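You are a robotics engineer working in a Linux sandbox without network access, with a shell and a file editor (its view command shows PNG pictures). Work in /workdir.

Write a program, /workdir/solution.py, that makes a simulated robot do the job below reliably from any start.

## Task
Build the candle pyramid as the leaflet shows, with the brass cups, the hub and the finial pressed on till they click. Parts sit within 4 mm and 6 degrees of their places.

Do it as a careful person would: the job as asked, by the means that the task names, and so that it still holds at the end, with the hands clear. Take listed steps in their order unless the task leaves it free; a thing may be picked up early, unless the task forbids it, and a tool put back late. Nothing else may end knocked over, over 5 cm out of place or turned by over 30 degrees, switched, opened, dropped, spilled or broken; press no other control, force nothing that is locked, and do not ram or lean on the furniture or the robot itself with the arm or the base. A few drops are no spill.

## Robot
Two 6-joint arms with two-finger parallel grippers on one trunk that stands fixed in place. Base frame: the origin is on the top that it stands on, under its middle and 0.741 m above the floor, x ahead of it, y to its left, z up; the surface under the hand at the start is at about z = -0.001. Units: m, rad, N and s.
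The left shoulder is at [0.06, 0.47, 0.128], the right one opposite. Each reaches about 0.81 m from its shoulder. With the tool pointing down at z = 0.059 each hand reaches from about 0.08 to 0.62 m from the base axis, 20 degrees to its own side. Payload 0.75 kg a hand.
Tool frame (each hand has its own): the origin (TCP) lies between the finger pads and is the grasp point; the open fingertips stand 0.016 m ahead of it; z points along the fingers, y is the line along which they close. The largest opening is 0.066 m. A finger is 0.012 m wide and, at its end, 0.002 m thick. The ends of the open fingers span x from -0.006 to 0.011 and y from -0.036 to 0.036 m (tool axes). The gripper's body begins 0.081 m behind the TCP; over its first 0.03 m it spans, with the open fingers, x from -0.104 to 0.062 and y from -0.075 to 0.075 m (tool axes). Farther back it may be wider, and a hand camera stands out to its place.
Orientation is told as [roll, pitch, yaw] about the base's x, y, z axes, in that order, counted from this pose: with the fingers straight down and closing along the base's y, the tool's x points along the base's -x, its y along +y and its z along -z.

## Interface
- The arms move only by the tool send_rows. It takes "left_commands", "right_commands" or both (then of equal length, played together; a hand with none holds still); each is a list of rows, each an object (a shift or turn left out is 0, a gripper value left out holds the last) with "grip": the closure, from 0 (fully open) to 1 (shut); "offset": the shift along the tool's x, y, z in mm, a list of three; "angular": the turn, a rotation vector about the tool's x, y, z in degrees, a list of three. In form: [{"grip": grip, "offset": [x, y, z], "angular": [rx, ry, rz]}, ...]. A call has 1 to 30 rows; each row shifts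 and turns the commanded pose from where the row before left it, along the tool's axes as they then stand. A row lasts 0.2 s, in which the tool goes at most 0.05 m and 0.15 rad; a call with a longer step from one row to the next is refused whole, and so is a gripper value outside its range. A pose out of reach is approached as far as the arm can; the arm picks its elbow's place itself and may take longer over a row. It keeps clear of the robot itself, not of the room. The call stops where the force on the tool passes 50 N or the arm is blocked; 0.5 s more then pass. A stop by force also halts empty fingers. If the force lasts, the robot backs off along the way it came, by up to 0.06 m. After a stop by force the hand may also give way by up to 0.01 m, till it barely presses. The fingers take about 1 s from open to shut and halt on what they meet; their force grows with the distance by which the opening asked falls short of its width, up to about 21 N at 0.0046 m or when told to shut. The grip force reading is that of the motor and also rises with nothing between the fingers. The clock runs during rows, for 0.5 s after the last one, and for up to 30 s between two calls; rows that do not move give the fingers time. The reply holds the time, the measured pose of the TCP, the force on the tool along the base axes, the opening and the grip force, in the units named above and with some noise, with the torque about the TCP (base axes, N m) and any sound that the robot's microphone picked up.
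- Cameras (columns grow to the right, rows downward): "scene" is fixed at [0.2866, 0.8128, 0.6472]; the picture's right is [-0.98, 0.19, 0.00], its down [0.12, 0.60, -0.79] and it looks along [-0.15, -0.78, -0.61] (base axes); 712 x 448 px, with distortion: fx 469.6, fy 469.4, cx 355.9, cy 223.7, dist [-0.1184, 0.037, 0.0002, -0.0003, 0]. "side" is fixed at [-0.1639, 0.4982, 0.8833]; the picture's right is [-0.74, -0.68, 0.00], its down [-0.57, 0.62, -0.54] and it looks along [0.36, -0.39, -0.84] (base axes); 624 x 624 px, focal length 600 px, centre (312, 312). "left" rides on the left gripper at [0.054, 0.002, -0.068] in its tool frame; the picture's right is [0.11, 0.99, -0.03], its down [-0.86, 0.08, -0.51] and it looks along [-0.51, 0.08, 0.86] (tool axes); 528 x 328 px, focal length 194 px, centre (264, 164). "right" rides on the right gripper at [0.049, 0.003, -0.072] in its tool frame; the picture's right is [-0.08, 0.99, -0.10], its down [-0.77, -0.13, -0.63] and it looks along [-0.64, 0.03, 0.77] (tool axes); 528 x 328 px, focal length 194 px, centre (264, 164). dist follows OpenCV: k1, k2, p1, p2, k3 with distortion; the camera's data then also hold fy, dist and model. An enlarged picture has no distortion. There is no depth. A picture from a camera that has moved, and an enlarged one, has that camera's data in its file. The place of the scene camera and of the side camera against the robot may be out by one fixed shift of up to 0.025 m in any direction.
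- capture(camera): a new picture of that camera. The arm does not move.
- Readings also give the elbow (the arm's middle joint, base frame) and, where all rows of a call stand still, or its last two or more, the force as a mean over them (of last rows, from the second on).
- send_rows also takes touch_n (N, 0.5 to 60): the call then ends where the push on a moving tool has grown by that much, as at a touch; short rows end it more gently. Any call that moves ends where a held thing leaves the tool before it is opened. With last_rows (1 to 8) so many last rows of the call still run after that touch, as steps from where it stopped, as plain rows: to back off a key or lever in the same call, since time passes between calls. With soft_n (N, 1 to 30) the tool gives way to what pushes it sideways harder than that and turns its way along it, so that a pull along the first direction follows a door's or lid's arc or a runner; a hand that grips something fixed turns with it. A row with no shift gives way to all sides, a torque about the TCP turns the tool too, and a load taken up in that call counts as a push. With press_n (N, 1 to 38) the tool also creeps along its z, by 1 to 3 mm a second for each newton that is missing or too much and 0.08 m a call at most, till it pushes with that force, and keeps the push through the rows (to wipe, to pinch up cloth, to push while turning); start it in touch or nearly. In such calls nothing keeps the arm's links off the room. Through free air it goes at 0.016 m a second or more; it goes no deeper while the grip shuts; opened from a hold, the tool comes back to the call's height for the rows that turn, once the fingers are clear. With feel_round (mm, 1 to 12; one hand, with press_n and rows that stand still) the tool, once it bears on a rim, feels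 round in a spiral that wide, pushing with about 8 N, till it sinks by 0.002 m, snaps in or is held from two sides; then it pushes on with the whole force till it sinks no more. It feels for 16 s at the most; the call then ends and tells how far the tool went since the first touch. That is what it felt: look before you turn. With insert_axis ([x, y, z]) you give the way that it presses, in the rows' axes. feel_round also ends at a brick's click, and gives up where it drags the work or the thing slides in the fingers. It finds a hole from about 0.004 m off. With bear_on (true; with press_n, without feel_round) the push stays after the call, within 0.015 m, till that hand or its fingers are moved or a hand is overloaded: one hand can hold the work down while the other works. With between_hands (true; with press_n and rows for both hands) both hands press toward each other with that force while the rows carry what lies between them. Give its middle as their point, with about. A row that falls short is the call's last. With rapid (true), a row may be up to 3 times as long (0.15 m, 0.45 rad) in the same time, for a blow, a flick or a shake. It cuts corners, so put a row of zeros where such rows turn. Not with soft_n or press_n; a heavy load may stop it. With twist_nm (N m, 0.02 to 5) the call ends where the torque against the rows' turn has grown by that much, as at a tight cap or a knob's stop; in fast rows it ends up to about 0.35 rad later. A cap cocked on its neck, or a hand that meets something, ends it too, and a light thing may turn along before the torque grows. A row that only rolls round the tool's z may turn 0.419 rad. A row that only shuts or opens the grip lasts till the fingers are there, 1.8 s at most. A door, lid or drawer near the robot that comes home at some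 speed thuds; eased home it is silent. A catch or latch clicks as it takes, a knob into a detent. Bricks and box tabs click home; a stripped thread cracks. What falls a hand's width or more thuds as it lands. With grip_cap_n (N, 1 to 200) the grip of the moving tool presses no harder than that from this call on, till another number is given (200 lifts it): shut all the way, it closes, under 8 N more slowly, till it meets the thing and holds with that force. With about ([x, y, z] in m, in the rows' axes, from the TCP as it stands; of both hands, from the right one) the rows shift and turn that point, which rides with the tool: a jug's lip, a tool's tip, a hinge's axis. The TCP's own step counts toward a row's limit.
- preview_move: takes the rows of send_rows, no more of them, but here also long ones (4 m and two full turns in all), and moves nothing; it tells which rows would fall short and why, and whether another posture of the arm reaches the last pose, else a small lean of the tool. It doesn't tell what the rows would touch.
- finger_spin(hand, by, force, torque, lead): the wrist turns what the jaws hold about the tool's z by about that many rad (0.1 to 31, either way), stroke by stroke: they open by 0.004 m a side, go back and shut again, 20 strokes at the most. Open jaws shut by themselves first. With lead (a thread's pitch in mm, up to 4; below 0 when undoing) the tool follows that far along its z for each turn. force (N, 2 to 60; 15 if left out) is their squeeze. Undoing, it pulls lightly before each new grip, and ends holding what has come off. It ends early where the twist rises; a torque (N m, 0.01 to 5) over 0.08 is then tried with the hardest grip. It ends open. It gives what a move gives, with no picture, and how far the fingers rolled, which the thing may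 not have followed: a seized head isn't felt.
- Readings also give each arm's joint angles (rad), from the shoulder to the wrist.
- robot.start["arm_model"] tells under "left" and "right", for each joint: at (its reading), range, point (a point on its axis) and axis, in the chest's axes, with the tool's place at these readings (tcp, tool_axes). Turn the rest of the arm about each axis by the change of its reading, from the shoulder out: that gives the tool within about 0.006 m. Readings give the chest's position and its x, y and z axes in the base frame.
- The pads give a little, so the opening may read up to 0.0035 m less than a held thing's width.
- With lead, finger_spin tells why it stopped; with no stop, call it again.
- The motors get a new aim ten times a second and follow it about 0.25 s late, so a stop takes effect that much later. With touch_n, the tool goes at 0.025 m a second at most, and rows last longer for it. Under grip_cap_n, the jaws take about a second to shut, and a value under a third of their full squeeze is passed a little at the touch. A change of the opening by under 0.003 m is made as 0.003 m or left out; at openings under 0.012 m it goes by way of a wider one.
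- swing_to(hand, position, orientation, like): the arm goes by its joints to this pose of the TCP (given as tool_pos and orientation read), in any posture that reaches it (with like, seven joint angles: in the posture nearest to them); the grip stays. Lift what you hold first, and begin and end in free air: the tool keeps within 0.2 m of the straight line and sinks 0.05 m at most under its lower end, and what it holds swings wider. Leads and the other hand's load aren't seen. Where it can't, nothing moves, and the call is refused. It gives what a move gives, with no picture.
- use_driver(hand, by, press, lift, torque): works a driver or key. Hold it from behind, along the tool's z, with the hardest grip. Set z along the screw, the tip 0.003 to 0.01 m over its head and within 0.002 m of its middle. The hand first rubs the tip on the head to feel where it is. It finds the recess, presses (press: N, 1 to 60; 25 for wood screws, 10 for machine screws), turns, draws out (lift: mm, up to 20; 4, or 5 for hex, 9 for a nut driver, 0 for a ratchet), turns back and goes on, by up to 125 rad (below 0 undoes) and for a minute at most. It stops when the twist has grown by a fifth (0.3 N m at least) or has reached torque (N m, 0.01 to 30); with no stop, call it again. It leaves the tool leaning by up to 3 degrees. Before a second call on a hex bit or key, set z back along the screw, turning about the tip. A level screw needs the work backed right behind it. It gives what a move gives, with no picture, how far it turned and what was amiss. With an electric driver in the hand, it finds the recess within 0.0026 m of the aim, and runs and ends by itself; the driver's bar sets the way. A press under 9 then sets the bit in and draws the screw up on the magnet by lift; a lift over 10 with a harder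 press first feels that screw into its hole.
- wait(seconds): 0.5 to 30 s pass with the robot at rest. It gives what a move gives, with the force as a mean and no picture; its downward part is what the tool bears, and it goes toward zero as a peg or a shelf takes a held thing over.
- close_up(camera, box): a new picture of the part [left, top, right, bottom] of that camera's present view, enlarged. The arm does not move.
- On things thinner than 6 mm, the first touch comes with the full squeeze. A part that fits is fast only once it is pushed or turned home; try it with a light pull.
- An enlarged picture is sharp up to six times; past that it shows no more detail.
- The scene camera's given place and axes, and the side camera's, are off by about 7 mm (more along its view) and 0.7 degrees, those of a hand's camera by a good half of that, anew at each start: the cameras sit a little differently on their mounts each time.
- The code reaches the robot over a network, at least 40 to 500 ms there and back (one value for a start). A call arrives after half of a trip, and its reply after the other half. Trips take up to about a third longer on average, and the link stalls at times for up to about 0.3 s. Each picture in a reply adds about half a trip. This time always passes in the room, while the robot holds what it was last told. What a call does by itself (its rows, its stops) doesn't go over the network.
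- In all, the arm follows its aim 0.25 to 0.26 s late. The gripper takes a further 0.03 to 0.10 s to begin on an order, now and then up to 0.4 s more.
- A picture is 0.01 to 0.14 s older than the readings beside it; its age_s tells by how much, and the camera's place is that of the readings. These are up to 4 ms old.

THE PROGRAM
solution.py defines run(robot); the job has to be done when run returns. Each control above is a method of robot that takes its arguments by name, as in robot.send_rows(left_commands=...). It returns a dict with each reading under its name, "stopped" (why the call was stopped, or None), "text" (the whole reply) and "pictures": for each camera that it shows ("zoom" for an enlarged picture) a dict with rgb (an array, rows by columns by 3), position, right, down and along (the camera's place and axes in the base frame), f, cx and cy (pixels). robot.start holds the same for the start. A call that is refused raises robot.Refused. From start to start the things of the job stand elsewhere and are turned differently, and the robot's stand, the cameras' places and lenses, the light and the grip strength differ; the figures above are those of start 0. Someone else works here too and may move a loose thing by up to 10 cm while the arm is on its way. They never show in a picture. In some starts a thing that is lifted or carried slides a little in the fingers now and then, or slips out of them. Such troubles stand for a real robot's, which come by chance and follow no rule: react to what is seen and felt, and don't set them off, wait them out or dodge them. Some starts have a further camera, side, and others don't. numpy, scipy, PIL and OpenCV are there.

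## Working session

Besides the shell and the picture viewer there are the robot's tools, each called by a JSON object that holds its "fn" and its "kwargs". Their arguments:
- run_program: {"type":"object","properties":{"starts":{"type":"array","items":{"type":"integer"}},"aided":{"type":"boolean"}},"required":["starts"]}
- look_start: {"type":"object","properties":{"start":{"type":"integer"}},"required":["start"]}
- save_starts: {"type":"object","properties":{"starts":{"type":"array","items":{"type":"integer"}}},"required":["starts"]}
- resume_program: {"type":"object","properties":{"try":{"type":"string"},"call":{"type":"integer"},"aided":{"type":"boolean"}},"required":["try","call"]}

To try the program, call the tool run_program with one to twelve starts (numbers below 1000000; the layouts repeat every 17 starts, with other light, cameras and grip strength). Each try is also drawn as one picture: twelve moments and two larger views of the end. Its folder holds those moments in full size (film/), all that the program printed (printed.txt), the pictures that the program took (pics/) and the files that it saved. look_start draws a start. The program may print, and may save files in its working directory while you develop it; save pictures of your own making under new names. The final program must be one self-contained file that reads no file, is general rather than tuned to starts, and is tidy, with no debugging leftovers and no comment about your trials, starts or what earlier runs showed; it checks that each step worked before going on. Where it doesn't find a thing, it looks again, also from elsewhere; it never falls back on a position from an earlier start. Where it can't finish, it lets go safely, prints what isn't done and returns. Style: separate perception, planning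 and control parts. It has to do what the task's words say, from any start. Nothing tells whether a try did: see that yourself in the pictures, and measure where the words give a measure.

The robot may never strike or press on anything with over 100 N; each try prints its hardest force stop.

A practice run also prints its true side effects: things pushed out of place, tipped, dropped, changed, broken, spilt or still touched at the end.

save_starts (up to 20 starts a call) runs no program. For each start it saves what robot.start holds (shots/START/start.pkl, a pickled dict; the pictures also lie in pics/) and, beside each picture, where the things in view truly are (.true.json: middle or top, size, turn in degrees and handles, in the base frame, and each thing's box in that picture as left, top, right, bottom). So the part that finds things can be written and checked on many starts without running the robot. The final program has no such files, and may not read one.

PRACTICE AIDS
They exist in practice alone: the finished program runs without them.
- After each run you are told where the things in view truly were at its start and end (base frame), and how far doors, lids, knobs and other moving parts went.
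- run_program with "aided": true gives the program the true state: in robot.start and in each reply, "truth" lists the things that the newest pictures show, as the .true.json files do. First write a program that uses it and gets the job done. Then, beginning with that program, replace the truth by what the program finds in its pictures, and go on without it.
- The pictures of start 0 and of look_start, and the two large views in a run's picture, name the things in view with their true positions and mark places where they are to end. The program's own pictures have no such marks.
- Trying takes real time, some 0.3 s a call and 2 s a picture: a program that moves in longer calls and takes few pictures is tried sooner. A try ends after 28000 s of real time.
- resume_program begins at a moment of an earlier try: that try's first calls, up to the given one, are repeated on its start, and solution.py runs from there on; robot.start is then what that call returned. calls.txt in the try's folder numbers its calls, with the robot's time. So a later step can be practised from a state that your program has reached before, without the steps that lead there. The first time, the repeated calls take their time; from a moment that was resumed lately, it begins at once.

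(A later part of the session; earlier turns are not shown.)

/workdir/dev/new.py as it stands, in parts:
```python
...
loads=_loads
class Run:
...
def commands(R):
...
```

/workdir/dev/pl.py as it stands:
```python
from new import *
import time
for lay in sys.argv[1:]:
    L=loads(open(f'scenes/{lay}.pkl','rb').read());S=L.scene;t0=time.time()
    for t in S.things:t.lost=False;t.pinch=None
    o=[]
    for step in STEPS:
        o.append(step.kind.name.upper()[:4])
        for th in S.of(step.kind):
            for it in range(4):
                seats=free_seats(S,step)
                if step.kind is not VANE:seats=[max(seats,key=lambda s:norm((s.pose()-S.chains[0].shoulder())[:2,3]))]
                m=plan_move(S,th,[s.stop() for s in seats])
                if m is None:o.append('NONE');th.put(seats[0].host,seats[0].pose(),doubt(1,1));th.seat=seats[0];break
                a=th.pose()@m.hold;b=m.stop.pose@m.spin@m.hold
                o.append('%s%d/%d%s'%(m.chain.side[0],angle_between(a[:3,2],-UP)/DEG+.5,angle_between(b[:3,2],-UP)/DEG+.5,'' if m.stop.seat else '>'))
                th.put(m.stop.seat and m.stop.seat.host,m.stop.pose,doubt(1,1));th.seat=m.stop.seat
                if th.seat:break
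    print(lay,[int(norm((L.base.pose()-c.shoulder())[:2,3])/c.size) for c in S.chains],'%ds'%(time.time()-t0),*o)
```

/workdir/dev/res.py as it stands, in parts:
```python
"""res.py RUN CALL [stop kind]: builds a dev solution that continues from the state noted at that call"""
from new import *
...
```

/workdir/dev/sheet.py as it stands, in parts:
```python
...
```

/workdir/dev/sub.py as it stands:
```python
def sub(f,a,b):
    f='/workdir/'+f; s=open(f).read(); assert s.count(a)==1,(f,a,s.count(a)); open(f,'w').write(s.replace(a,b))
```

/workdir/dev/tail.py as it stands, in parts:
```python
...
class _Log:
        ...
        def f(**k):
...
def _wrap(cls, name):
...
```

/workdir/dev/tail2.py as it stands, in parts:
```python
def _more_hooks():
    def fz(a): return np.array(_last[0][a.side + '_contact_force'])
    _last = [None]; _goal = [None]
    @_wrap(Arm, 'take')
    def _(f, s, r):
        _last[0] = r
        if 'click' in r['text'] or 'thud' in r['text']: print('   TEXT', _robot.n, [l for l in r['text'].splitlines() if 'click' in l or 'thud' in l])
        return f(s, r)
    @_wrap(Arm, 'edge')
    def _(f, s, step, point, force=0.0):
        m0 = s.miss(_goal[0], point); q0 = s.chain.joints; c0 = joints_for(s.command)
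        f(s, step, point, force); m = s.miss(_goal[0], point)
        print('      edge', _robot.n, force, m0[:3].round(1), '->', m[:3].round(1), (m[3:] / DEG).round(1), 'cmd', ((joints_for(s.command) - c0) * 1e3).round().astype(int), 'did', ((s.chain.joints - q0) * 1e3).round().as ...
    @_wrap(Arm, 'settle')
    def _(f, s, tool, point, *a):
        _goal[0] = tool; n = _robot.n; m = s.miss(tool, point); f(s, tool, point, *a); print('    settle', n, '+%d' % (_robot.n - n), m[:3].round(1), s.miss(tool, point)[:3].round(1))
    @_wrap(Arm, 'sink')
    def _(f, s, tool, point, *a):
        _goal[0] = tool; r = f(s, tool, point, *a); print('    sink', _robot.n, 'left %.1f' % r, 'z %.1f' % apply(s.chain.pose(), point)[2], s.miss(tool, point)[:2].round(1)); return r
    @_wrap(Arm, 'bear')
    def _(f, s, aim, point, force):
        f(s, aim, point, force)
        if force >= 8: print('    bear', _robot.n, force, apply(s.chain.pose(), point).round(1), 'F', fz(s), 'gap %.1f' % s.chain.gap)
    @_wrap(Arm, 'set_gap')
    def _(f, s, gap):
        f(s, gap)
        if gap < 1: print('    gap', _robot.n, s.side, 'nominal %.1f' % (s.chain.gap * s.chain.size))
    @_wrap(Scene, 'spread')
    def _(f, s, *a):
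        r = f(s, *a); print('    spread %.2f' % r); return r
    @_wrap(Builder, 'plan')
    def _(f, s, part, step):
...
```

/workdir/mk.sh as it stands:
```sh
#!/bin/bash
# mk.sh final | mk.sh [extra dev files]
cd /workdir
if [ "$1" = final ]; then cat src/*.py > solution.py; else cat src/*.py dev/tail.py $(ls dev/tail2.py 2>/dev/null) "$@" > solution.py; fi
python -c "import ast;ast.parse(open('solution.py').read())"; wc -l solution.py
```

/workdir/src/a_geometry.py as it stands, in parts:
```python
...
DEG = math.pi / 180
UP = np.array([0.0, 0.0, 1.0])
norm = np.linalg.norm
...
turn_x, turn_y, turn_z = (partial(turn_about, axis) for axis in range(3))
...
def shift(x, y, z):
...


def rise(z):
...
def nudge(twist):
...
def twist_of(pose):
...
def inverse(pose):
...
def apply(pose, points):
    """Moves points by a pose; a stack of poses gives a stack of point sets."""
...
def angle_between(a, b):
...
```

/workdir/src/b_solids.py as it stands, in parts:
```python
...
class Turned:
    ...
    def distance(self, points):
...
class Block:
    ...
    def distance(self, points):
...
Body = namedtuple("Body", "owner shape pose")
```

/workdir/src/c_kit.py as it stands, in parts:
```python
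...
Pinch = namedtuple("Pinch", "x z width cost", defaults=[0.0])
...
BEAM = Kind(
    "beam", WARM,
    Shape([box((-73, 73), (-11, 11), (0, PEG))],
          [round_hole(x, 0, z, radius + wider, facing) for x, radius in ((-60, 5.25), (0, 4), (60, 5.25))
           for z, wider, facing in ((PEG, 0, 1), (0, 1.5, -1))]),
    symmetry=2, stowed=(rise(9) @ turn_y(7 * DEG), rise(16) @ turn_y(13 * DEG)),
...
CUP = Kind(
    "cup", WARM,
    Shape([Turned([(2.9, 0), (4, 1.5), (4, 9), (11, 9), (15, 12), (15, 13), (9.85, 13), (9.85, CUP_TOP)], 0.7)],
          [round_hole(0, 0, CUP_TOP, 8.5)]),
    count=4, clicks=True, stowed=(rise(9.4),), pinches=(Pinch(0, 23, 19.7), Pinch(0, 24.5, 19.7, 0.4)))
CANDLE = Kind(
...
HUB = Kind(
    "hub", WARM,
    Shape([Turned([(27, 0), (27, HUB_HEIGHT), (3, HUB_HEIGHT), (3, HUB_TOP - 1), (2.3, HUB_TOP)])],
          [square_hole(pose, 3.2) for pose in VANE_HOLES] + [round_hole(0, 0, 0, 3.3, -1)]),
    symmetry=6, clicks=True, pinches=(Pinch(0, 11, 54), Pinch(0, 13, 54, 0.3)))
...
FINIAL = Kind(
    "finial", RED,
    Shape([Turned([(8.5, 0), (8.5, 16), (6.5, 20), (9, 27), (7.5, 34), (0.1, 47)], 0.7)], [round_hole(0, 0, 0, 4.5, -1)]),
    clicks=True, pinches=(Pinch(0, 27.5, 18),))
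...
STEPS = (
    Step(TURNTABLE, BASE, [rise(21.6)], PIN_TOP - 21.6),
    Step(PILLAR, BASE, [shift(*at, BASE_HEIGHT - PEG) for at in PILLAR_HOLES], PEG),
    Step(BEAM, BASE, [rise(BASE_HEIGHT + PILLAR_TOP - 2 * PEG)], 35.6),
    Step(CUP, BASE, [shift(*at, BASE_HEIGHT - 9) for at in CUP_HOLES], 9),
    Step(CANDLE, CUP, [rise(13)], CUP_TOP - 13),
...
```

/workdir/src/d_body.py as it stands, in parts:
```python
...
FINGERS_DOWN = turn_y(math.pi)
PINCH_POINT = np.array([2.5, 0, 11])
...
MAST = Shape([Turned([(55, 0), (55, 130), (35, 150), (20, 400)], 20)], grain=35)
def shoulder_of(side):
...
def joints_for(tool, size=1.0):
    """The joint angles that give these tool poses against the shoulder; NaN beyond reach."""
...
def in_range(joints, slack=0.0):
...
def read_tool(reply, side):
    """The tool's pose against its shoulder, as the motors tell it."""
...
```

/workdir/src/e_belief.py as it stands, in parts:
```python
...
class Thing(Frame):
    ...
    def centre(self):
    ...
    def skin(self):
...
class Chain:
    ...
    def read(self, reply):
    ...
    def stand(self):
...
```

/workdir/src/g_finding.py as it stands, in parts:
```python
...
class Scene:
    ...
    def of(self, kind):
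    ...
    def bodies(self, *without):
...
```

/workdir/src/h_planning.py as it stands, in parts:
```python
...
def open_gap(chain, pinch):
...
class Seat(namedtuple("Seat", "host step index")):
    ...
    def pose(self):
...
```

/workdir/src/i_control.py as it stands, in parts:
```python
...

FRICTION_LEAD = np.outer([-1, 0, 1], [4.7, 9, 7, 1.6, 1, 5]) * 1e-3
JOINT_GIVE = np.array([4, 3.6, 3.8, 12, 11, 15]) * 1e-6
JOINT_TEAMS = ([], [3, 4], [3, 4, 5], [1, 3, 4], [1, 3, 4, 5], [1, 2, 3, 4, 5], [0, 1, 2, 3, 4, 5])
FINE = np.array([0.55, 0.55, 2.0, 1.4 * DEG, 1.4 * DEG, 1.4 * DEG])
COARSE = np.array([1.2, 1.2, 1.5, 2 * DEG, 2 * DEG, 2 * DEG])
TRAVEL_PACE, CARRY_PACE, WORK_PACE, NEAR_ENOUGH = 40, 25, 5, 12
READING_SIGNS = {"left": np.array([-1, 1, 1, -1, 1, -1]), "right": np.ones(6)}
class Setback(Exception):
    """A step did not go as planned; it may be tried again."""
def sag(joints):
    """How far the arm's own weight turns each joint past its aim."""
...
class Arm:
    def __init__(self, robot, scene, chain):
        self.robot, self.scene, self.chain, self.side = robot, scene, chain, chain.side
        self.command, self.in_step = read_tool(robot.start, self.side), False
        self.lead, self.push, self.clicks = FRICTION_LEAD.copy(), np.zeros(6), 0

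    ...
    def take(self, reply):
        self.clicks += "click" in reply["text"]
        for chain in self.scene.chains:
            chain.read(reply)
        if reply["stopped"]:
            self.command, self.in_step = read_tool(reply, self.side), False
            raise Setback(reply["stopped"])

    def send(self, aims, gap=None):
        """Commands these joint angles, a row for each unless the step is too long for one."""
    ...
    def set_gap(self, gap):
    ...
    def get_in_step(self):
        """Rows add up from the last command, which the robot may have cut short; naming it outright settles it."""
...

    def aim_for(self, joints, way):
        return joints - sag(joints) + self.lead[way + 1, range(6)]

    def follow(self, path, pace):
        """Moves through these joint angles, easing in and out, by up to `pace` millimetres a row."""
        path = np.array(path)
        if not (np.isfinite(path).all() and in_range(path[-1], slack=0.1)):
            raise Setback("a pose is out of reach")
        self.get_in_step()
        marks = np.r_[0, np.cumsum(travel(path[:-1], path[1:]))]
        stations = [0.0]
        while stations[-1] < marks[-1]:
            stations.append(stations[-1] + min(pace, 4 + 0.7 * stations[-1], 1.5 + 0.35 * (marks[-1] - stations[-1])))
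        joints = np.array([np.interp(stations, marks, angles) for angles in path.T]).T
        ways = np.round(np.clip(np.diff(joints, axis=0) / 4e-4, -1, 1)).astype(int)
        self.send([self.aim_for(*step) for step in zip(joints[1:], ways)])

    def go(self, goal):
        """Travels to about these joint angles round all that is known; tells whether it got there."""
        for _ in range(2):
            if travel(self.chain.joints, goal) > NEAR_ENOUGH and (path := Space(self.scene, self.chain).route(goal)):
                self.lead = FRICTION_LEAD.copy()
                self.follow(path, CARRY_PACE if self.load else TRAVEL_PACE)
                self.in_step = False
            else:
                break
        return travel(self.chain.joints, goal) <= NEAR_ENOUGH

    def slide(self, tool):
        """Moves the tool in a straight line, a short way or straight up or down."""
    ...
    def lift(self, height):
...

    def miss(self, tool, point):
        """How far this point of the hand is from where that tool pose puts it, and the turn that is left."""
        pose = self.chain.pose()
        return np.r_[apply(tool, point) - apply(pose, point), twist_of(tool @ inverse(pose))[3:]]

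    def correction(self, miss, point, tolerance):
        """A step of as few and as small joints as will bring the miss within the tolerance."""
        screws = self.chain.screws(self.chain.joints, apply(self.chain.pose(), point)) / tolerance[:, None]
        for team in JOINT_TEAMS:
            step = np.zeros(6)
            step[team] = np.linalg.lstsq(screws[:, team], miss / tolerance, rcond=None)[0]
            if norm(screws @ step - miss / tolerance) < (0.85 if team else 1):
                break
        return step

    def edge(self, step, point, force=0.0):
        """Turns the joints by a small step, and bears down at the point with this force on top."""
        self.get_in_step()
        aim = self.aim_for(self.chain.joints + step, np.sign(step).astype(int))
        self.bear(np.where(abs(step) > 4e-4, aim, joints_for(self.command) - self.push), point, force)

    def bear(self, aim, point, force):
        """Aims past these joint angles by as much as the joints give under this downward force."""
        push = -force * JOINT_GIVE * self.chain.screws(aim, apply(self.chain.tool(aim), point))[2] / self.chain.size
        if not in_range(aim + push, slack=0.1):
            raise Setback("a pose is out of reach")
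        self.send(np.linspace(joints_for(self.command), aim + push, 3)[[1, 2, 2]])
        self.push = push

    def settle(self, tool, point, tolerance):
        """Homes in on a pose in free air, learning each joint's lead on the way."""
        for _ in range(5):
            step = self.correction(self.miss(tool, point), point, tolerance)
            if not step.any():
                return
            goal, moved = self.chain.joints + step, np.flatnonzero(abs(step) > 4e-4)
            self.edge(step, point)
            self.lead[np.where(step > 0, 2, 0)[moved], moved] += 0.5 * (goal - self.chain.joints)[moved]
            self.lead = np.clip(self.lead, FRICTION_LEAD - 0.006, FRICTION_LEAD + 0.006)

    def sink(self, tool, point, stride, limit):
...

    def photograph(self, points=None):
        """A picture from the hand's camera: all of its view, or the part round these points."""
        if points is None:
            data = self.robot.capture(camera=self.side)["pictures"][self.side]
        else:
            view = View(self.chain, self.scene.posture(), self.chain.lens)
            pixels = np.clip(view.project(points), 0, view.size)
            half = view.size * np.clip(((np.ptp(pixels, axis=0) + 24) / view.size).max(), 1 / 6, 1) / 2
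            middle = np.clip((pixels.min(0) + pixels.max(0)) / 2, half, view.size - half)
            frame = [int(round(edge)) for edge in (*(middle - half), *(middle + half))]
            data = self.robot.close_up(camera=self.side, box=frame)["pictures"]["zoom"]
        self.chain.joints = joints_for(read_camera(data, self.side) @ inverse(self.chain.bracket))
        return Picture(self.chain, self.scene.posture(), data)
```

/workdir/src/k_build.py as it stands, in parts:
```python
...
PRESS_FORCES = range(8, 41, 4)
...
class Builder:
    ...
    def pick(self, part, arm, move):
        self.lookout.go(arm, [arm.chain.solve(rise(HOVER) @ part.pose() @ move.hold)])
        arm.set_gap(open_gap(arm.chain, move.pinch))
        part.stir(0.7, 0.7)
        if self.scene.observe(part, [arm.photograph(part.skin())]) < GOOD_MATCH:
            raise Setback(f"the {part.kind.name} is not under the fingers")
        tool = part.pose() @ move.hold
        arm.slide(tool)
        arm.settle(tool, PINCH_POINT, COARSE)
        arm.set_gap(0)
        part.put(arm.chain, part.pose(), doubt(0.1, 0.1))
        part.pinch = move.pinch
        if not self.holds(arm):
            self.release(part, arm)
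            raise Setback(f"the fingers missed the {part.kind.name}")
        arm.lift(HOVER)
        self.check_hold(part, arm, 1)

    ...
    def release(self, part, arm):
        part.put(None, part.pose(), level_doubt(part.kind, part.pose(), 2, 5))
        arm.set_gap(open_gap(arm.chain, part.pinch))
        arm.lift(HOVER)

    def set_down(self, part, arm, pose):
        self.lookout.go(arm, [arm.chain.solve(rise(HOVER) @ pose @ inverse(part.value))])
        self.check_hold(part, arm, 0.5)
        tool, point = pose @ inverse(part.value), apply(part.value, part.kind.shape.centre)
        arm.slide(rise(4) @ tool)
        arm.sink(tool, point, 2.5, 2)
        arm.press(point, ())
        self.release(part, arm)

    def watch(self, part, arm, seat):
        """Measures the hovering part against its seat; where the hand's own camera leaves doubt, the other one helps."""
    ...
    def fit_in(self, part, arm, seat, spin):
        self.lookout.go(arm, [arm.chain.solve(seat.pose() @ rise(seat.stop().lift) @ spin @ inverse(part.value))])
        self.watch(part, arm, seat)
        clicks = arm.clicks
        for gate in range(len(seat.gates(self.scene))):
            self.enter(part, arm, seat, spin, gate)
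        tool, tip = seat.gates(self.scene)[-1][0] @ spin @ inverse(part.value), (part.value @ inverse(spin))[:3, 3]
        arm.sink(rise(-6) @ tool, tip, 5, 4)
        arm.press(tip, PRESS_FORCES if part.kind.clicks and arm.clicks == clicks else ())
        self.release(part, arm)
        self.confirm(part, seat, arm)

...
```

{"fn": "resume_program", "kwargs": {"try": "015_start24", "call": 460}}

```text
start 24: the program ran to its end; ended at 1221 s after 154 calls; force stops 0; side effects: none; picture: runs/019_start24/film.png
truly, at the start (base frame, m): pyramid base middle [0.287, 0.011, 0.026], turned -114.0 degrees; turntable middle [0.408, 0.262, 0.084], turned -115.0 degrees; turned pillar middle [0.421, 0.328, 0.069], turned -94.0 degrees; turned pillar middle [0.39, 0.158, 0.069], turned -64.0 degrees; cross beam middle [0.03, -0.223, 0.009], turned -157.0 degrees; slim red candle middle [0.309, 0.349, 0.036], turned 46.0 degrees; slim red candle middle [0.298, 0.292, 0.036], turned -155.0 degrees; slim red candle middle [0.288, 0.235, 0.036], turned 65.0 degrees; slim red candle middle [0.278, 0.178, 0.036], turned -5.0 degrees; wooden vane middle [0.251, -0.179, 0.03], turned 88.0 degrees; wooden vane middle [0.246, -0.302, 0.03], turned -92.0 degrees; wooden vane middle [0.304, -0.181, 0.03], turned 88.0 degrees; wooden vane middle [0.299, -0.304, 0.03], turned -92.0 degrees; wooden vane middle [0.357, -0.183, 0.03], turned 88.0 degrees; wooden vane middle [0.352, -0.306, 0.03], turned -92.0 degrees; brass candle cup middle [0.248, 0.36, 0.016], turned 66.0 degrees
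truly, at the end (base frame, m): pyramid base middle [0.287, 0.011, 0.026], turned -114.0 degrees; turntable middle [0.287, 0.011, 0.089], turned 147.0 degrees; turned pillar middle [0.263, -0.043, 0.069], turned 31.0 degrees; turned pillar middle [0.311, 0.066, 0.069], turned -119.0 degrees; cross beam middle [0.287, 0.012, 0.132], turned 66.0 degrees; slim red candle middle [0.309, 0.349, 0.036], turned 46.0 degrees; slim red candle middle [0.298, 0.292, 0.036], turned -155.0 degrees; slim red candle middle [0.288, 0.235, 0.036], turned 65.0 degrees; slim red candle middle [0.278, 0.178, 0.036], turned -5.0 degrees; wooden vane middle [0.251, -0.179, 0.03], turned 88.0 degrees; wooden vane middle [0.246, -0.302, 0.03], turned -92.0 degrees; wooden vane middle [0.304, -0.181, 0.03], turned 88.0 degrees; wooden vane middle [0.299, -0.304, 0.03], turned -92.0 degrees; wooden vane middle [0.357, -0.183, 0.03], turned 88.0 degrees; wooden vane middle [0.352, -0.306, 0.03], turned -92.0 degrees; brass candle cup middle [0.248, 0.36, 0.016], turned 66.0 degrees
q0 [-0.9   0.38  1.02  0.04  1.49 -0.02]
rows2 wrist mean [ 2.76 -7.34 -3.08  1.87  2.4   1.39] sd [0.   0.66 2.69 3.15 4.42 0.  ] tcp sd [0.61 0.75 0.66]
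rows2 down  mean [  2.76   7.5  -10.93   0.9    3.19   5.48] sd [0.   3.07 2.4  0.3  1.38 1.18] tcp [ 2.5  -0.36  0.26] sd [0.21 0.36 1.5 ]
swing wrist mean [ 2.76 -7.09 -0.83  2.37  0.65  0.64] sd [0.   0.   2.83 3.07 5.26 0.97] tcp sd [0.71 0.75 0.83]
swing down  mean [ 2.76  7.23 -9.4   2.9   1.72  4.14] sd [0.   2.84 2.46 0.3  1.08 0.62] tcp [ 2.6  -0.2  -0.22] sd [0.25 0.33 1.55]
rows8 wrist mean [ 2.76 -5.59 -1.08  2.5   0.96  0.08] sd [0.   1.32 4.95 2.95 5.09 0.85] tcp sd [0.55 0.63 0.94]
rows8 down  mean [ 2.76  7.63 -8.53  2.9   1.72  2.88] sd [0.   1.84 3.01 0.3  1.77 0.7 ] tcp [ 2.55 -0.2  -0.68] sd [0.23 0.3  1.19]
dither wrist mean [ 2.76 -5.02 -0.83  1.18 -0.1   0.39] sd [0.   1.39 2.29 1.43 2.89 0.  ] tcp sd [0.5  0.7  0.95]
dither down  mean [ 0.76  3.23 -3.2   0.37  1.59  4.88] sd [0.   1.96 3.18 1.41 3.68 1.58] tcp [ 0.93  0.12 -0.36] sd [0.37 0.59 0.99]
calls 614 cpu 0
```

```bash
cd /workdir/dev && python - <<'E'
from new import *
R=Run('019_start24');X=[]
for n,h,c,a,r in commands(R):
    if h=='left':X.append((n,c,np.delete(r[h+'_joint angles'],2)*READING_SIGNS[h],r['t']))
X=X[-148:];f=lambda v:' '.join('%5.1f'%x for x in v)
for i in range(17):
    b=X[0][1];print(f((X[i][1]-b)[3:5]*1e3),*['|'+f((X[i+37*k][2]-b-sag(b))[1:5]*1e3) for k in range(4)])
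for i in range(17,30):
    print(f((X[i][1]-X[i-1][1])[1:5]*1e3),*['|'+f((X[i+37*k][2]-X[i][1]-sag(X[i][1]))[1:5]*1e3) for k in range(3)])
E
```

```text
  0.0   0.0 | -8.7   5.8  -0.5  -2.2 | -6.7   7.8   1.5  -4.2 | -8.7   9.8   3.5  -5.2 | -8.7   5.8   3.5  -4.2
  0.2   7.3 | -8.7   3.8  -0.5   1.8 | -6.7   5.8  -0.5  -0.2 | -8.7   7.8   1.5  -0.2 | -6.7   0.8   4.5   9.8
 -5.8   7.1 | -8.7   3.8  -0.5   1.8 | -6.7   5.8  -0.5  -0.2 | -8.7   7.8  -0.5   2.8 | -6.7  -1.2  -5.5   7.8
 -2.9  -1.5 | -6.7  -4.2  -0.5   4.8 | -6.7  -1.2  -0.5   2.8 | -4.7 -10.2  -0.5   7.8 | -6.7   0.8  -2.5  -2.2
  5.3  -1.5 | -6.7  -4.2   4.5   4.8 | -6.7  -1.2   4.5  -0.2 | -4.7 -10.2   3.5   7.8 | -6.7   3.8   4.5  -0.2
  0.7  -7.5 | -6.7  -4.2   4.5  -4.2 | -6.7   0.8   4.5 -12.2 | -4.7  -3.2   3.5  -5.2 | -6.7  -3.2   1.5  -2.2
  4.0   0.6 | -6.7  -4.2   3.5  -0.2 | -6.7  -1.2   4.5   1.8 | -4.7  -3.2   6.5   1.8 | -3.7  -3.2   4.5   1.8
 -2.8   4.7 | -6.7  -4.2   1.5   1.8 | -6.7   0.8   4.5   2.8 | -4.7  -3.2   3.5   9.8 | -3.7   0.8  -2.5   6.8
 -3.1  -1.0 | -6.7  -4.2   1.5   2.8 | -6.7  -3.2   4.5   4.8 | -4.7  -1.2   3.5  -2.2 | -3.7  -1.2  -0.5   2.8
 -5.9  -1.5 | -6.7  -4.2   1.5   2.8 | -6.7  -3.2  -5.5   4.8 | -4.7  -1.2  -7.5  -2.2 | -3.7  -3.2  -5.5  -5.2
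 -4.8  -4.0 | -6.7  -4.2   1.5   2.8 | -6.7  -3.2  -5.5   4.8 | -4.7  -1.2  -7.5  -2.2 | -3.7   0.8  -2.5  -7.2
  3.9  -3.8 | -6.7  -4.2   1.5   2.8 | -6.7  -3.2   1.5  -4.2 | -4.7  -1.2   4.5  -5.2 | -3.7   0.8   4.5  -7.2
 -0.2   7.7 | -6.7  -3.2  -0.5   4.8 | -6.7  -1.2   4.5  -0.2 | -4.7   2.8   3.5  -0.2 | -3.7   0.8   3.5   6.8
  7.4   3.5 | -6.7  -3.2   3.5   4.8 | -6.7  -1.2   6.5   2.8 | -4.7  -3.2   8.5   7.8 | -3.7  -1.2   6.5   2.8
  0.6  -3.9 | -6.7  -3.2   3.5   4.8 | -6.7  -3.2   6.5   2.8 | -4.7  -3.2   8.5  -0.2 | -3.7  -6.2   1.5  -7.2
 -5.5   7.8 | -6.7  -3.2  -5.5   6.8 | -6.7  -1.2  -3.5   4.8 | -4.7   2.8  -3.5   1.8 | -3.7  -1.2  -3.5   6.8
  0.4  -6.1 | -6.7  -6.2   1.5  -0.2 | -6.7  -3.2   3.5  -0.2 | -4.7   2.8   3.5  -2.2 | -3.7  -1.2   1.5 -11.2
  0.1  -0.2  -0.3   6.2 | -6.7  -4.1   1.5  -4.3 | -6.7  -1.1   3.5  -2.3 | -4.7   2.9   3.5  -2.3
 -1.7  11.1   0.0  -9.4 | -5.0  -7.2   1.5  -1.9 | -5.0  -0.2   3.5  -4.9 | -3.0  -1.2   3.5  -2.9
 -2.0  11.9   0.0  -9.9 | -3.0  -5.2   1.5  -4.0 | -3.0  -7.2   3.5  -2.0 | -1.0  -7.2   3.5  -0.0
 -1.5  10.7   0.1  -9.2 | -1.5  -6.9   1.4  -3.8 | -1.5  -8.9   3.4  -1.8 |  0.5 -11.9   3.4   3.2
 -1.4  10.5  -0.0  -9.1 | -0.1  -7.4   1.4  -1.7 | -0.1 -10.4   3.4   2.3 |  1.9  -7.4   3.4   2.3
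 -1.7  11.1   0.1  -9.4 |  1.6  -5.4   1.4  -0.4 |  1.6 -11.4   3.4   0.6 |  3.6  -7.4   3.4   0.6
 -1.2  10.1   0.1  -9.0 |  2.8 -10.6   1.3   1.6 |  2.8  -7.6   3.3  -0.4 |  4.8  -8.6   3.3   1.6
 -1.5  10.7   0.1  -9.2 |  4.2 -12.3   1.2   3.8 |  4.2 -12.3   3.2   1.8 |  6.2  -5.3   3.2  -0.2
 -0.9   9.8   0.1  -8.8 |  5.2 -10.0   1.2   3.6 |  5.2  -7.0   3.2   1.6 |  7.2  -7.0   3.2  -0.4
 -0.8   9.6   0.1  -8.8 |  6.0 -10.7   1.1   1.3 |  6.0 -10.7   3.1   1.3 |  8.0  -5.7   3.1   0.3
 -1.1  10.4   0.1  -9.3 |  7.1 -14.1   1.0   3.6 |  7.1  -7.1   3.0   0.6 |  9.1 -16.1   3.0   3.6
 -0.7   9.3   0.0  -8.6 |  7.8 -13.4   1.0   4.3 |  7.8 -11.4   3.0   2.3 |  9.8  -6.4   3.0   2.3
 -1.0   9.8   0.1  -8.9 |  8.7  -7.2   0.9   2.1 |  8.7  -7.2   2.9   1.1 | 10.7 -11.2   2.9   4.1
```

```bash
cd /workdir/dev && cat > t8.py <<'E'
from new import *
R=Run('019_start24');calls=[];h='left';C=None
for n,k,t,r in R.L:
    if k=='swing_to' and t['hand']==h: C=read_tool({h+'_orientation':t['orientation'],h+'_tool_pos':t['position']},h);P=[C]
    elif k=='send_rows' and h+'_commands' in t and C is not None:
        P=[]
        for row in t[h+'_commands']: C=C@nudge(np.r_[row['offset'],np.array(row['angular'])*DEG]);P.append(C)
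    else: continue
    calls.append((P,np.delete(r[h+'_joint angles'],2)*READING_SIGNS[h],r))
calls=calls[-148:];obs=np.array([c[1] for c in calls])
def eul(P): return Rotation.from_matrix((P@FINGERS_DOWN)[:3,:3]).as_euler('xyz')
def mk(p,e): return shift(*p)@turn_z(e[2])@turn_y(e[1])@turn_x(e[0])@FINGERS_DOWN
def score(Q):
    out=[]
    for j in range(6):
        best=None
        for band in np.arange(0,.014,.001):
            x=Q[0][-1][j];pred=[]
            for qs in Q:
                for q in qs: x=np.clip(x,q[j]-band,q[j]+band)
                pred.append(x)
            e=(obs[:,j]-pred)[1:];best=min(best or (9,),(e.std(),band))
        out.append('%.1f(%d)'%(best[0]*1e3,best[1]*1e3+.1))
    return ' '.join(out)
J=lambda P:(lambda q:q+sag(q))(joints_for(P))
if __name__=='__main__':
  print('plain',score([[J(P) for P in c[0]] for c in calls]))
  for s,p in ((.01,1e-3),(.5*DEG,1e-3),(1e-6,1),(.01,1),(.001,1),(1e-6,2)):
    print('round',s,p,score([[J(mk(np.round((P[:3,3]+shoulder_of(h))/p)*p-shoulder_of(h),np.round(eul(P)/s)*s)) for P in c[0]] for c in calls]))
  for t in (.005,.008,.01,.015):
    cur=calls[0][0][0].copy();Q=[]
    for c in calls:
        Q.append([])
        for P in c[0]:
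            if norm(twist_of(inverse(cur)@P)[3:])>t: cur=P.copy()
            cur[:3,3]=P[:3,3];Q[-1].append(J(cur))
    print('hyst',t,score(Q))
  for c in calls[37:54]+calls[74:91]:
    P=c[0][-1];print((P[:3,3]+shoulder_of(h)).round(1),(eul(P)*1e3).round(1),'|',(np.array(c[2]['left_tool_pos'])*1e3-P[:3,3]-shoulder_of(h)).round(1),((c[2]['left_orientation']-eul(P))*1e3).round())
E
python t8.py
```

```text
plain 0.5(4) 2.7(13) 3.6(5) 2.0(1) 3.1(3) 1.4(12)
round 0.01 0.001 0.5(7) 3.3(6) 4.5(4) 2.4(4) 6.6(3) 1.4(13)
round 0.008726646259971648 0.001 0.5(5) 2.6(13) 3.5(8) 2.2(2) 3.2(5) 1.3(4)
round 1e-06 1 0.6(5) 4.0(13) 4.1(7) 2.0(1) 3.4(3) 1.4(12)
round 0.01 1 0.4(7) 4.1(7) 5.4(6) 2.4(4) 6.7(3) 1.4(13)
round 0.001 1 0.5(5) 3.9(13) 4.0(7) 1.9(1) 3.6(2) 1.4(12)
round 1e-06 2 0.6(10) 3.4(13) 4.1(9) 2.0(1) 3.7(4) 1.4(11)
hyst 0.005 0.5(4) 2.7(13) 3.3(6) 2.3(0) 3.2(3) 1.4(12)
hyst 0.008 0.5(4) 3.3(13) 4.0(11) 2.3(0) 3.8(8) 1.4(12)
hyst 0.01 0.5(4) 2.7(13) 3.6(8) 2.4(1) 5.0(4) 1.4(12)
hyst 0.015 0.5(4) 2.7(13) 3.6(8) 2.4(1) 5.0(4) 1.4(12)
[382.7  72.5 259.7] [  34.3 -294.4 -882.9] | [  1.3   1.5 -14. ] [ 3. 30.  5.]
[381.9  73.6 259.3] [  34.6 -287.2 -882.6] | [  1.7   0.4 -13.2] [ 0. 25.  5.]
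[381.   72.9 259.2] [  28.6 -287.1 -882.1] | [  2.5   1.1 -13.1] [ 6. 25.  4.]
[382.4  71.9 259.7] [  31.2 -295.6 -882.6] | [  1.1   1.7 -11.2] [ 2. 29.  6.]
[383.7  72.9 259.8] [  39.7 -296.  -883.4] | [  0.9   1.  -11.1] [-2. 27.  3.]
[383.7  71.4 260.1] [  35.  -302.  -883.2] | [  2.1   0.9 -11.4] [ 3. 23.  3.]
[383.3  73.1 259.7] [  38.5 -293.9 -883.2] | [  1.2   1.2 -11.5] [ 2. 29.  4.]
[381.7  72.8 259.4] [  31.6 -289.7 -882.5] | [  2.5   1.6 -11.3] [ 6. 26.  3.]
[382.3  72.  259.7] [  31.1 -295.1 -882.6] | [  1.8   2.6 -10.8] [ 7. 30.  4.]
[382.   71.5 259.7] [  28.3 -295.8 -882.4] | [  0.7   1.6 -10.5] [-0. 31.  3.]
[382.4  71.3 259.9] [  29.4 -298.1 -882.6] | [  0.3   1.8 -10.7] [-1. 33.  4.]
[383.7  72.4 259.9] [  38.4 -298.  -883.4] | [  0.8   0.4 -10.3] [-3. 24.  2.]
[381.8  73.6 259.2] [  34.2 -286.7 -882.6] | [  2.9   0.3 -10.4] [ 5. 18.  2.]
[383.4  73.9 259.5] [  41.9 -291.  -883.4] | [  1.3   0.7 -10.8] [ 0. 24.  2.]
[383.2  72.  259.9] [  34.9 -298.  -883. ] | [  1.6   2.7 -11.2] [ 7. 31.  2.]
[381.   72.9 259.2] [  28.9 -286.8 -882.2] | [  1.6   0.6 -10.5] [ 1. 23.  2.]
[383.5  71.6 260. ] [  34.5 -300.6 -883.1] | [  1.    2.2 -11.1] [ 2. 32.  3.]
[382.7  72.5 259.7] [  34.3 -294.4 -882.9] | [  1.4   1.5 -13.5] [ 3. 29.  7.]
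[381.9  73.6 259.3] [  34.6 -287.3 -882.6] | [  1.4   0.9 -12.5] [ 0. 25.  7.]
[381.   72.9 259.2] [  28.6 -287.1 -882.2] | [  1.4   1.8 -12.6] [ 4. 27.  4.]
[382.4  71.9 259.7] [  31.3 -295.6 -882.7] | [ 1.1  1.5 -9.7] [ 2. 30.  5.]
[383.7  72.9 259.8] [  39.7 -296.  -883.4] | [ 0.5  1.  -9.7] [-2. 31.  3.]
[383.7  71.4 260.1] [  35.  -301.9 -883.3] | [  1.8   1.  -11.3] [ 3. 26.  3.]
[383.3  73.1 259.7] [  38.4 -293.9 -883.2] | [  1.8   1.  -11.5] [ 4. 27.  4.]
[381.8  72.8 259.4] [  31.6 -289.7 -882.5] | [  1.7   2.  -11.4] [ 6. 32.  2.]
[382.3  72.  259.7] [  31.1 -295.1 -882.6] | [  2.5   1.3 -11.7] [ 7. 26.  3.]
[382.   71.5 259.7] [  28.2 -295.8 -882.3] | [  1.2   0.4 -11.8] [-2. 27.  2.]
[382.4  71.3 259.8] [  29.4 -298.1 -882.5] | [  0.7   0.6 -11.9] [-3. 29.  3.]
[383.8  72.5 259.9] [  38.3 -298.1 -883.3] | [  1.6   0.4 -11.7] [ 2. 24.  4.]
[381.8  73.6 259.2] [  34.2 -286.7 -882.5] | [  2.2   0.2 -12.7] [ 2. 23.  2.]
[383.4  74.  259.5] [  42.  -290.9 -883.4] | [  1.    1.1 -11.9] [ 0. 31.  3.]
[383.2  72.  259.9] [  34.9 -298.1 -883.1] | [  2.3   2.1 -11.9] [ 7. 31.  3.]
[381.   72.9 259.2] [  28.9 -286.8 -882.2] | [  1.6  -0.  -12.5] [ 1. 25.  2.]
[383.4  71.6 260. ] [  34.5 -300.5 -883. ] | [  1.1   1.8 -13.2] [ 3. 34.  3.]
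```

```bash
cd /workdir && cat > /tmp/e2.py <<'E'
import sys;sys.path.insert(0,'/workdir/dev')
from sub import sub
s=open('src/i_control.py').read()
a=s.index('    def miss(');b=s.index('    def photograph')
s=s[:a]+'''    def miss(self, tool, point):
        """How far this point of the hand is from where that tool pose puts it."""
        return apply(tool, point) - apply(self.chain.pose(), point)

    def edge(self, move, point, force):
        """Shifts the aim for this point of the hand, sparing the sticky waist, and bears down there with a force."""
        self.get_in_step()
        screws = self.chain.screws(self.chain.joints, apply(self.chain.pose(), point))
        step = np.linalg.lstsq(screws[:, 1:] * np.repeat([1, 25], 3)[:, None], np.r_[move, 0, 0, 0], rcond=None)[0]
        start, push = joints_for(self.command), -force * JOINT_GIVE * screws[2] / self.chain.size
        aim = start + np.r_[0, step] + push - self.push
        if not in_range(aim, slack=0.15):
            raise Setback("a pose is out of reach")
        self.send([(start + aim) / 2, aim])
        self.push = push

    def sink(self, tool, point, stride, limit):
        """Lowers the hand to this pose, steering on the way, or till it bears with about `limit` newtons.

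        Tells how high above the pose it ends.
        """
        miss, steered, lag, force = self.miss(tool, point), np.zeros(2), 0.0, 0.0
        while miss[2] < -0.7 and force < limit:
            steering = np.clip(steered + 0.7 * miss[:2] * (lag < SLACK), -5, 5) - steered
            drop = min(stride, 0.5 - miss[2], max(0.0, SLACK + stride - lag))
            force += 2 * (lag > SLACK)
            self.edge(np.r_[steering, -drop], point, force)
            before, miss = miss, self.miss(tool, point)
            steered, lag = steered + steering, lag + drop - (miss[2] - before[2])
        return -miss[2]

    def press(self, point, forces):
        """Pushes down with each force in turn, till something clicks."""
        clicks = self.clicks
        for force in forces:
            if self.clicks == clicks:
                self.edge(np.zeros(3), point, force)

    def let_up(self):
        self.send(np.linspace(joints_for(self.command), self.chain.joints - sag(self.chain.joints), 4)[1:])

'''+s[b:]
a=s.index('JOINT_TEAMS');b=s.index('TRAVEL_PACE')
s=s[:a]+'SLACK = 4\n'+s[b:]
open('src/i_control.py','w').write(s)
f='src/i_control.py'
sub(f,'FRICTION_LEAD = np.outer([-1, 0, 1], [4.7, 9, 7, 1.6, 1, 5]) * 1e-3','FRICTION_LEAD = np.array([4.7, 10, 7, 1.2, 1.2, 5]) * 1e-3')
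sub(f,'self.lead, self.push, self.clicks = FRICTION_LEAD.copy(), np.zeros(6), 0','self.push, self.clicks = np.zeros(6), 0')
sub(f,'''    def aim_for(self, joints, way):
        return joints - sag(joints) + self.lead[way + 1, range(6)]

''','')
sub(f,'''        ways = np.round(np.clip(np.diff(joints, axis=0) / 4e-4, -1, 1)).astype(int)
        self.send([self.aim_for(*step) for step in zip(joints[1:], ways)])''','''        leads = FRICTION_LEAD * np.round(np.clip(np.diff(joints, axis=0) / 4e-4, -1, 1))
        self.send([angles - sag(angles) + lead for angles, lead in zip(joints[1:], leads)])''')
sub(f,'''                self.lead = FRICTION_LEAD.copy()
''','')
sub(f,'''"click" in reply["text"]''','''any(sound in reply["text"] for sound in ("click", "snap"))''')
sub(f,'= 40, 25, 5, 12','= 55, 35, 6, 12')
f='src/k_build.py'
sub(f,'''        arm.slide(tool)
        arm.settle(tool, PINCH_POINT, COARSE)
''','''        arm.slide(rise(4) @ tool)
        arm.sink(tool, PINCH_POINT, 2.5, 1)
''')
sub(f,'''        arm.sink(tool, point, 2.5, 2)
        arm.press(point, ())
''','''        arm.sink(tool, point, 2.5, 1)
''')
sub(f,'''        arm.set_gap(open_gap(arm.chain, part.pinch))
        arm.lift''','''        arm.let_up()
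        arm.set_gap(open_gap(arm.chain, part.pinch))
        arm.lift''')
sub(f,'''            arm.slide(rise(4) @ tool)
            arm.settle(rise(3.5) @ tool, tip, FINE)
            if arm.sink(rise(-5) @ tool, tip, 2.5, 6) < 2:
                return
            arm.lift(7)
''','''            arm.slide(rise(8) @ tool)
            if arm.sink(rise(-5) @ tool, tip, 2.5, 5) < 2.6:
                return
            arm.lift(12)
''')
sub(f,'''        arm.sink(rise(-6) @ tool, tip, 5, 4)
        arm.press(tip, PRESS_FORCES if part.kind.clicks and arm.clicks == clicks else ())
''','''        arm.sink(rise(-6) @ tool, tip, 4, 3)
        if part.kind.clicks and arm.clicks == clicks:
            arm.let_up()
            arm.press(tip, PRESS_FORCES)
''')
sub(f,'> 0.45:','> 0.7:')
sub('src/c_kit.py','Pinch(0, 24.5, 19.7, 0.4)))','Pinch(0, 24.5, 19.7, 0.4), Pinch(0, 12.5, 30, 1.2)))')
s=open('dev/tail2.py').read()
a=s.index("    @_wrap(Arm, 'edge')");b=s.index("    @_wrap(Arm, 'set_gap')")
s=s[:a]+'''    @_wrap(Arm, 'edge')
    def _(f, s, move, point, force):
        f(s, move, point, force); m = s.miss(_goal[0], point)
        print('      edge', _robot.n, force, move.round(1), '->', m.round(1), (twist_of(_goal[0] @ inverse(s.chain.pose()))[3:] / DEG).round(1), 'F', fz(s).round().astype(int))
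    @_wrap(Arm, 'sink')
    def _(f, s, tool, point, *a):
        _goal[0] = tool; n = _robot.n; r = f(s, tool, point, *a); print('    sink', n, '+%d' % (_robot.n - n), 'left %.1f' % r, 'z %.1f' % apply(s.chain.pose(), point)[2], s.miss(tool, point)[:2].round(1), 'F %.0f' % fz(s)[2]); return r
    @_wrap(Arm, 'press')
    def _(f, s, point, *a):
        n = _robot.n; r = f(s, point, *a); print('    press', n, '+%d' % (_robot.n - n), 'z %.1f' % apply(s.chain.pose(), point)[2], 'F %.0f' % fz(s)[2]); return r
'''+s[b:]
s=s.replace('''        if 'click' in r['text'] or 'thud' in r['text']: print('   TEXT', _robot.n, [l for l in r['text'].splitlines() if 'click' in l or 'thud' in l])
''','')
open('dev/tail2.py','w').write(s)
E
python /tmp/e2.py; cat > dev/dbg.sh <<'E'
#!/bin/bash
# dbg.sh RUN [from call] [to call]: condensed log
grep -v -e edge -e File -e '\^' -e Traceback /workdir/runs/$1/debug.txt | sed 's/  */ /g; s/\[ /[/g; s/ moved//; s/ turn [0-9.]*$//' | awk -v lo=${2:-0} -v hi=${3:-99999} '{ if (match($0,/(PLAN|DONE|sink|gap|press|STOP) [0-9]+/)) { split(substr($0,RSTART,RLENGTH),a," "); n=a[2]+0 } if (n>=lo && n<=hi) print }' | cut -c1-140
E
chmod +x dev/dbg.sh; cd dev; python res.py 016_start24 0
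```

```text
states at [460, 547, 605, 616, 627, 636, 640, 644, 649, 653]
```

```bash
cd /workdir/dev && (python sv.py 014_start19 014_start20 014_start21 | cut -c1-30 &) ; python pl.py 0 1 5 6 7 8; sleep 5; python pl.py 2 3 4; python - <<'E'
from new import *
for s in STEPS: print(s.kind.name,[round(angle_between(r[:3,2],UP)/DEG) for r in s.kind.rests])
E
```

```text
0 [522, 625] 5s TURN l0/0 PILL l20/20 l1/0 BEAM r2/0> l0/0 CUP l19/20 l19/20 l25/20 l14/20 CAND l16/20 l10/10 l0/0 l1/0 HUB r30/30 VANE r23/20 r37/40 r8/30> l31/0 r8/30> l31/0 r8/30> l30/10 r7/30> l30/10 FINI NONE
1 [529, 553] 5s TURN l10/10 PILL l20/20 l0/0 BEAM r0/0 CUP l41/40 l19/20 l19/20 l25/20 CAND l49/50 l1/0 l1/0 l1/0 HUB r10/10 VANE r13/10 r13/10 r27/30 r27/30 r3/31> l31/20 r23/42> l31/0 FINI r17/70
5 [479, 574] 5s TURN l0/0 PILL l10/10 l0/0 BEAM l10/10 CUP l18/20 l24/20 l19/20 l23/20 CAND l10/10 l2/0 l0/0 l0/0 HUB r19/20 VANE r22/20 r23/20 r28/30 r27/30 r3/31> l31/0 r4/31> l30/10 FINI r19/70
6 [527, 620] 6s TURN l10/10 PILL l20/20 l0/0 BEAM r36/40 CUP l39/40 l18/20 l5/40 l28/35> l25/20 CAND l29/30 l10/10 l0/0 l0/0 HUB r30/30 VANE r22/20 r33/30 r37/40 r3/31> l31/0 r7/30> l31/0 r3/31> l31/20 FINI r17/70
7 [513, 526] 4s TURN l1/0 PILL l10/10 l0/0 BEAM r33/40 CUP l5/0> r20/20 l19/20 l16/20 l25/20 CAND l10/10 l1/0 l1/0 l1/0 HUB r10/10 VANE r12/10 r13/10 r13/10 r17/20 r17/20 r17/20 FINI r24/60
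8 [578, 527] 4s TURN l20/20 PILL l30/30 l0/0 BEAM r4/10 CUP r27/30 l19/20 l19/20 l28/35> l25/20 CAND l1/0> r0/0 l20/20 l1/0 l0/0 HUB r10/10 VANE r13/10 r13/10 r17/20 r17/20 r13/10 r17/20 FINI NONE
2 [498, 552] 4s TURN l0/0 PILL l10/10 l0/0 BEAM r13/20 CUP l32/30 l30/30 l20/20 l20/20 CAND l10/10 l1/0 l1/0 l1/0 HUB r10/10 VANE r12/10 r12/10 r28/30 r28/30 r32/30 r36/40 FINI r2/1> r19/70
3 [514, 513] 3s TURN l0/0 PILL l10/10 l1/0 BEAM r0/0 CUP l38/40 l23/20 l17/20 l14/20 CAND l30/30 l0/0 l1/0 l1/0 HUB r0/0 VANE r13/10 r7/10 r7/10 r13/10 r13/10 r7/10 FINI r18/70
turntable [106, 0]
pillar [90]
beam [0, 90, 90, 180]
cup [110, 45, 180, 0]
candle [90, 0]
hub [144, 90, 0]
vane [58, 90, 167, 132, 78, 31, 44, 90]
finial [89, 0]Traceback (most recent call last):
  File "/workdir/dev/pl.py", line 12, in <module>
    if step.kind is not VANE:seats=[max(seats,key=lambda s:norm((s.pose()-S.chains[0].shoulder())[:2,3]))]
                                    ~~~^^^^^^^^^^^^^^^^^^^^^^^^^^^^^^^^^^^^^^^^^^^^^^^^^^^^^^^^^^^^^^^^^^
ValueError: max() iterable argument is empty
```

```bash
cd /workdir/dev && python pl.py 4; python - <<'E'
from new import *
for lay in range(9):
    L=loads(open(f'scenes/{lay}.pkl','rb').read());S=L.scene;o=[]
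    for t in S.of(FINIAL)+S.of(HUB)+S.of(CUP)+S.of(BEAM):
        B=S.bodies(t)+[b for c in S.chains for b in c.stand()]+[Body(None,MAST,np.eye(4))]
        d,b=min(((b.shape.distance(apply(inverse(b.pose),t.skin())).min(),b.owner.kind.name if b.owner else 'stand') for b in B))
        o.append('%s%s %d° %d%s'%(t.kind.name[0],t.centre().round().astype(int).tolist(),angle_between(t.pose()[:3,2],UP)/DEG,d,b[:6] if d<15 else ''))
    print(lay,*o)
E
```

```text
4 [484, 643] 5s TURN l0/0 PILL l0/0 l0/0 BEAM l1/0 CUP l7/10 l9/10 l9/10 l19/20 CAND l1/0 l0/0 l1/0 l1/0 HUB r30/30 VANE r38/40 r3/31> l31/0 r3/31> l31/0 r3/31> l31/0 r3/31> l31/0 r3/31> l31/0 FINI r38/60
0 f[263, -326, 8] 86° 6candle h[336, -216, 35] 0° -1candle c[64, 327, 14] 3° 33 c[237, 429, 22] 1° -7vane t c[51, 265, 13] 4° 33 c[153, 242, 13] 6° 48 b[212, -164, 5] 1° 15
1 f[112, -299, 9] 86° 13vane t h[253, -262, 35] 0° 0vane t c[84, 242, 12] 1° 24 c[214, 351, 22] 1° -9candle c[85, 296, 12] 1° 24 c[145, 178, 10] 44° 17 b[124, -137, 4] 0° 21
2 f[116, -100, 7] 88° 18 h[209, -294, 33] 0° -1vane t c[30, 301, 12] 4° 28 c[27, 208, 13] 1° 42 c[98, 220, 13] 1° 36 c[159, 223, 31] 0° 0candle b[88, -219, 14] 9° 0vane t
3 f[81, -305, 9] 87° 9vane t h[184, -307, 36] 0° 0vane t c[182, 245, 14] 1° 31 c[70, 341, 12] 3° 19 c[117, 223, 12] 2° 39 c[266, 358, 21] 6° -9candle b[47, -134, 5] 0° 17
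4 f[266, -310, 25] 97° 0vane t h[319, -186, 34] 0° 0vane t c[232, 281, 13] 2° 30 c[240, 398, 12] 0° 39 c[268, 482, 12] 0° 24 c[84, 371, 13] 1° 8stand b[186, -111, 5] 1° 3vane t
5 f[160, -270, 9] 89° 0vane t h[279, -240, 34] 0° 0vane t c[119, 288, 12] 1° 39 c[57, 204, 12] 4° 74 c[162, 211, 13] 1° 0candle c[5, 313, 12] 3° 18 b[238, -119, 22] 0° 0vane t
6 f[190, -295, 8] 86° 41 h[321, -216, 34] 0° 0vane t c[50, 234, 12] 1° 73 c[151, 248, 12] 1° 1candle c[139, 322, 10] 44° 15 c[181, 166, 12] 108° 24 b[211, -202, 15] 13° 0vane t
7 f[49, -316, 9] 83° 11vane t h[145, -287, 35] 0° 0vane t c[132, 328, 14] 4° 23 c[82, 199, 12] 0° 56 c[248, 358, 22] 4° -8candle c[167, 221, 10] 45° 9candle b[25, -225, 15] 7° 1vane t
8 f[172, -370, 25] 90° -4stand h[228, -263, 35] 0° 0vane t c[125, 186, 13] 3° 85 c[259, 184, 22] 0° -8candle c[73, 292, 13] 2° 61 c[191, 319, 11] 107° 25 b[85, -198, 14] 7° 1vane t
```

```bash
cd /workdir/dev && python res.py 015_start24 460
```

```text
2014 solution.py
```

{"fn": "resume_program", "kwargs": {"try": "015_start24", "call": 460}}

```text
start 24: the program ran to its end; ended at 2520 s after 927 calls; force stops 0; side effects: none; picture: runs/020_start24/film.png
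truly, at the start (base frame, m): pyramid base middle [0.287, 0.011, 0.026], turned -114.0 degrees; turntable middle [0.408, 0.262, 0.084], turned -115.0 degrees; turned pillar middle [0.421, 0.328, 0.069], turned -94.0 degrees; turned pillar middle [0.39, 0.158, 0.069], turned -64.0 degrees; cross beam middle [0.03, -0.223, 0.009], turned -157.0 degrees; slim red candle middle [0.309, 0.349, 0.036], turned 46.0 degrees; slim red candle middle [0.298, 0.292, 0.036], turned -155.0 degrees; slim red candle middle [0.288, 0.235, 0.036], turned 65.0 degrees; slim red candle middle [0.278, 0.178, 0.036], turned -5.0 degrees; wooden vane middle [0.251, -0.179, 0.03], turned 88.0 degrees; wooden vane middle [0.246, -0.302, 0.03], turned -92.0 degrees; wooden vane middle [0.304, -0.181, 0.03], turned 88.0 degrees; wooden vane middle [0.299, -0.304, 0.03], turned -92.0 degrees; wooden vane middle [0.357, -0.183, 0.03], turned 88.0 degrees; wooden vane middle [0.352, -0.306, 0.03], turned -92.0 degrees; brass candle cup middle [0.248, 0.36, 0.016], turned 66.0 degrees
truly, at the end (base frame, m): pyramid base middle [0.287, 0.01, 0.026], turned -114.0 degrees; turntable middle [0.287, 0.009, 0.089], turned 143.0 degrees; turned pillar middle [0.263, -0.044, 0.069], turned 31.0 degrees; turned pillar middle [0.311, 0.065, 0.069], turned -119.0 degrees; cross beam middle [0.287, 0.01, 0.132], turned 66.0 degrees; slim red candle middle [0.213, -0.018, 0.052], turned 36.0 degrees; slim red candle middle [0.265, 0.082, 0.056], turned 0.0 degrees; slim red candle middle [0.316, -0.063, 0.053], turned -155.0 degrees; slim red candle middle [0.36, 0.039, 0.052], turned 165.0 degrees; wooden vane middle [0.34, -0.022, 0.166], turned -29.0 degrees; wooden vane middle [0.233, 0.038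, 0.167], turned 151.0 degrees; wooden vane middle [0.339, 0.039, 0.167], turned 31.0 degrees; wooden vane middle [0.285, 0.07, 0.167], turned 91.0 degrees; wooden vane middle [0.233, -0.023, 0.166], turned -149.0 degrees; wooden vane middle [0.287, -0.053, 0.166], turned -89.0 degrees; brass candle cup middle [0.315, -0.063, 0.017], turned -14.0 degrees
Trying again, as the cup is not under the fingers.
Trying again, as the vane does not go in.
Trying again, as the right arm finds no free way.
Trying again, as the right arm finds no free way.
Trying again, as the right arm finds no free way.
Trying again, as the right arm finds no free way.
Trying again, as the right arm finds no free way.
Trying again, as the right arm finds no free way.
Trying again, as the right arm finds no free way.
CRASH ^^^^^^^^^
  File "solution.py", line 1589, in go
    raise Setback(f"the {arm.side} arm finds no free way")
<run_path>.Setback: the right arm finds no free way
calls 1387 cpu 46
```

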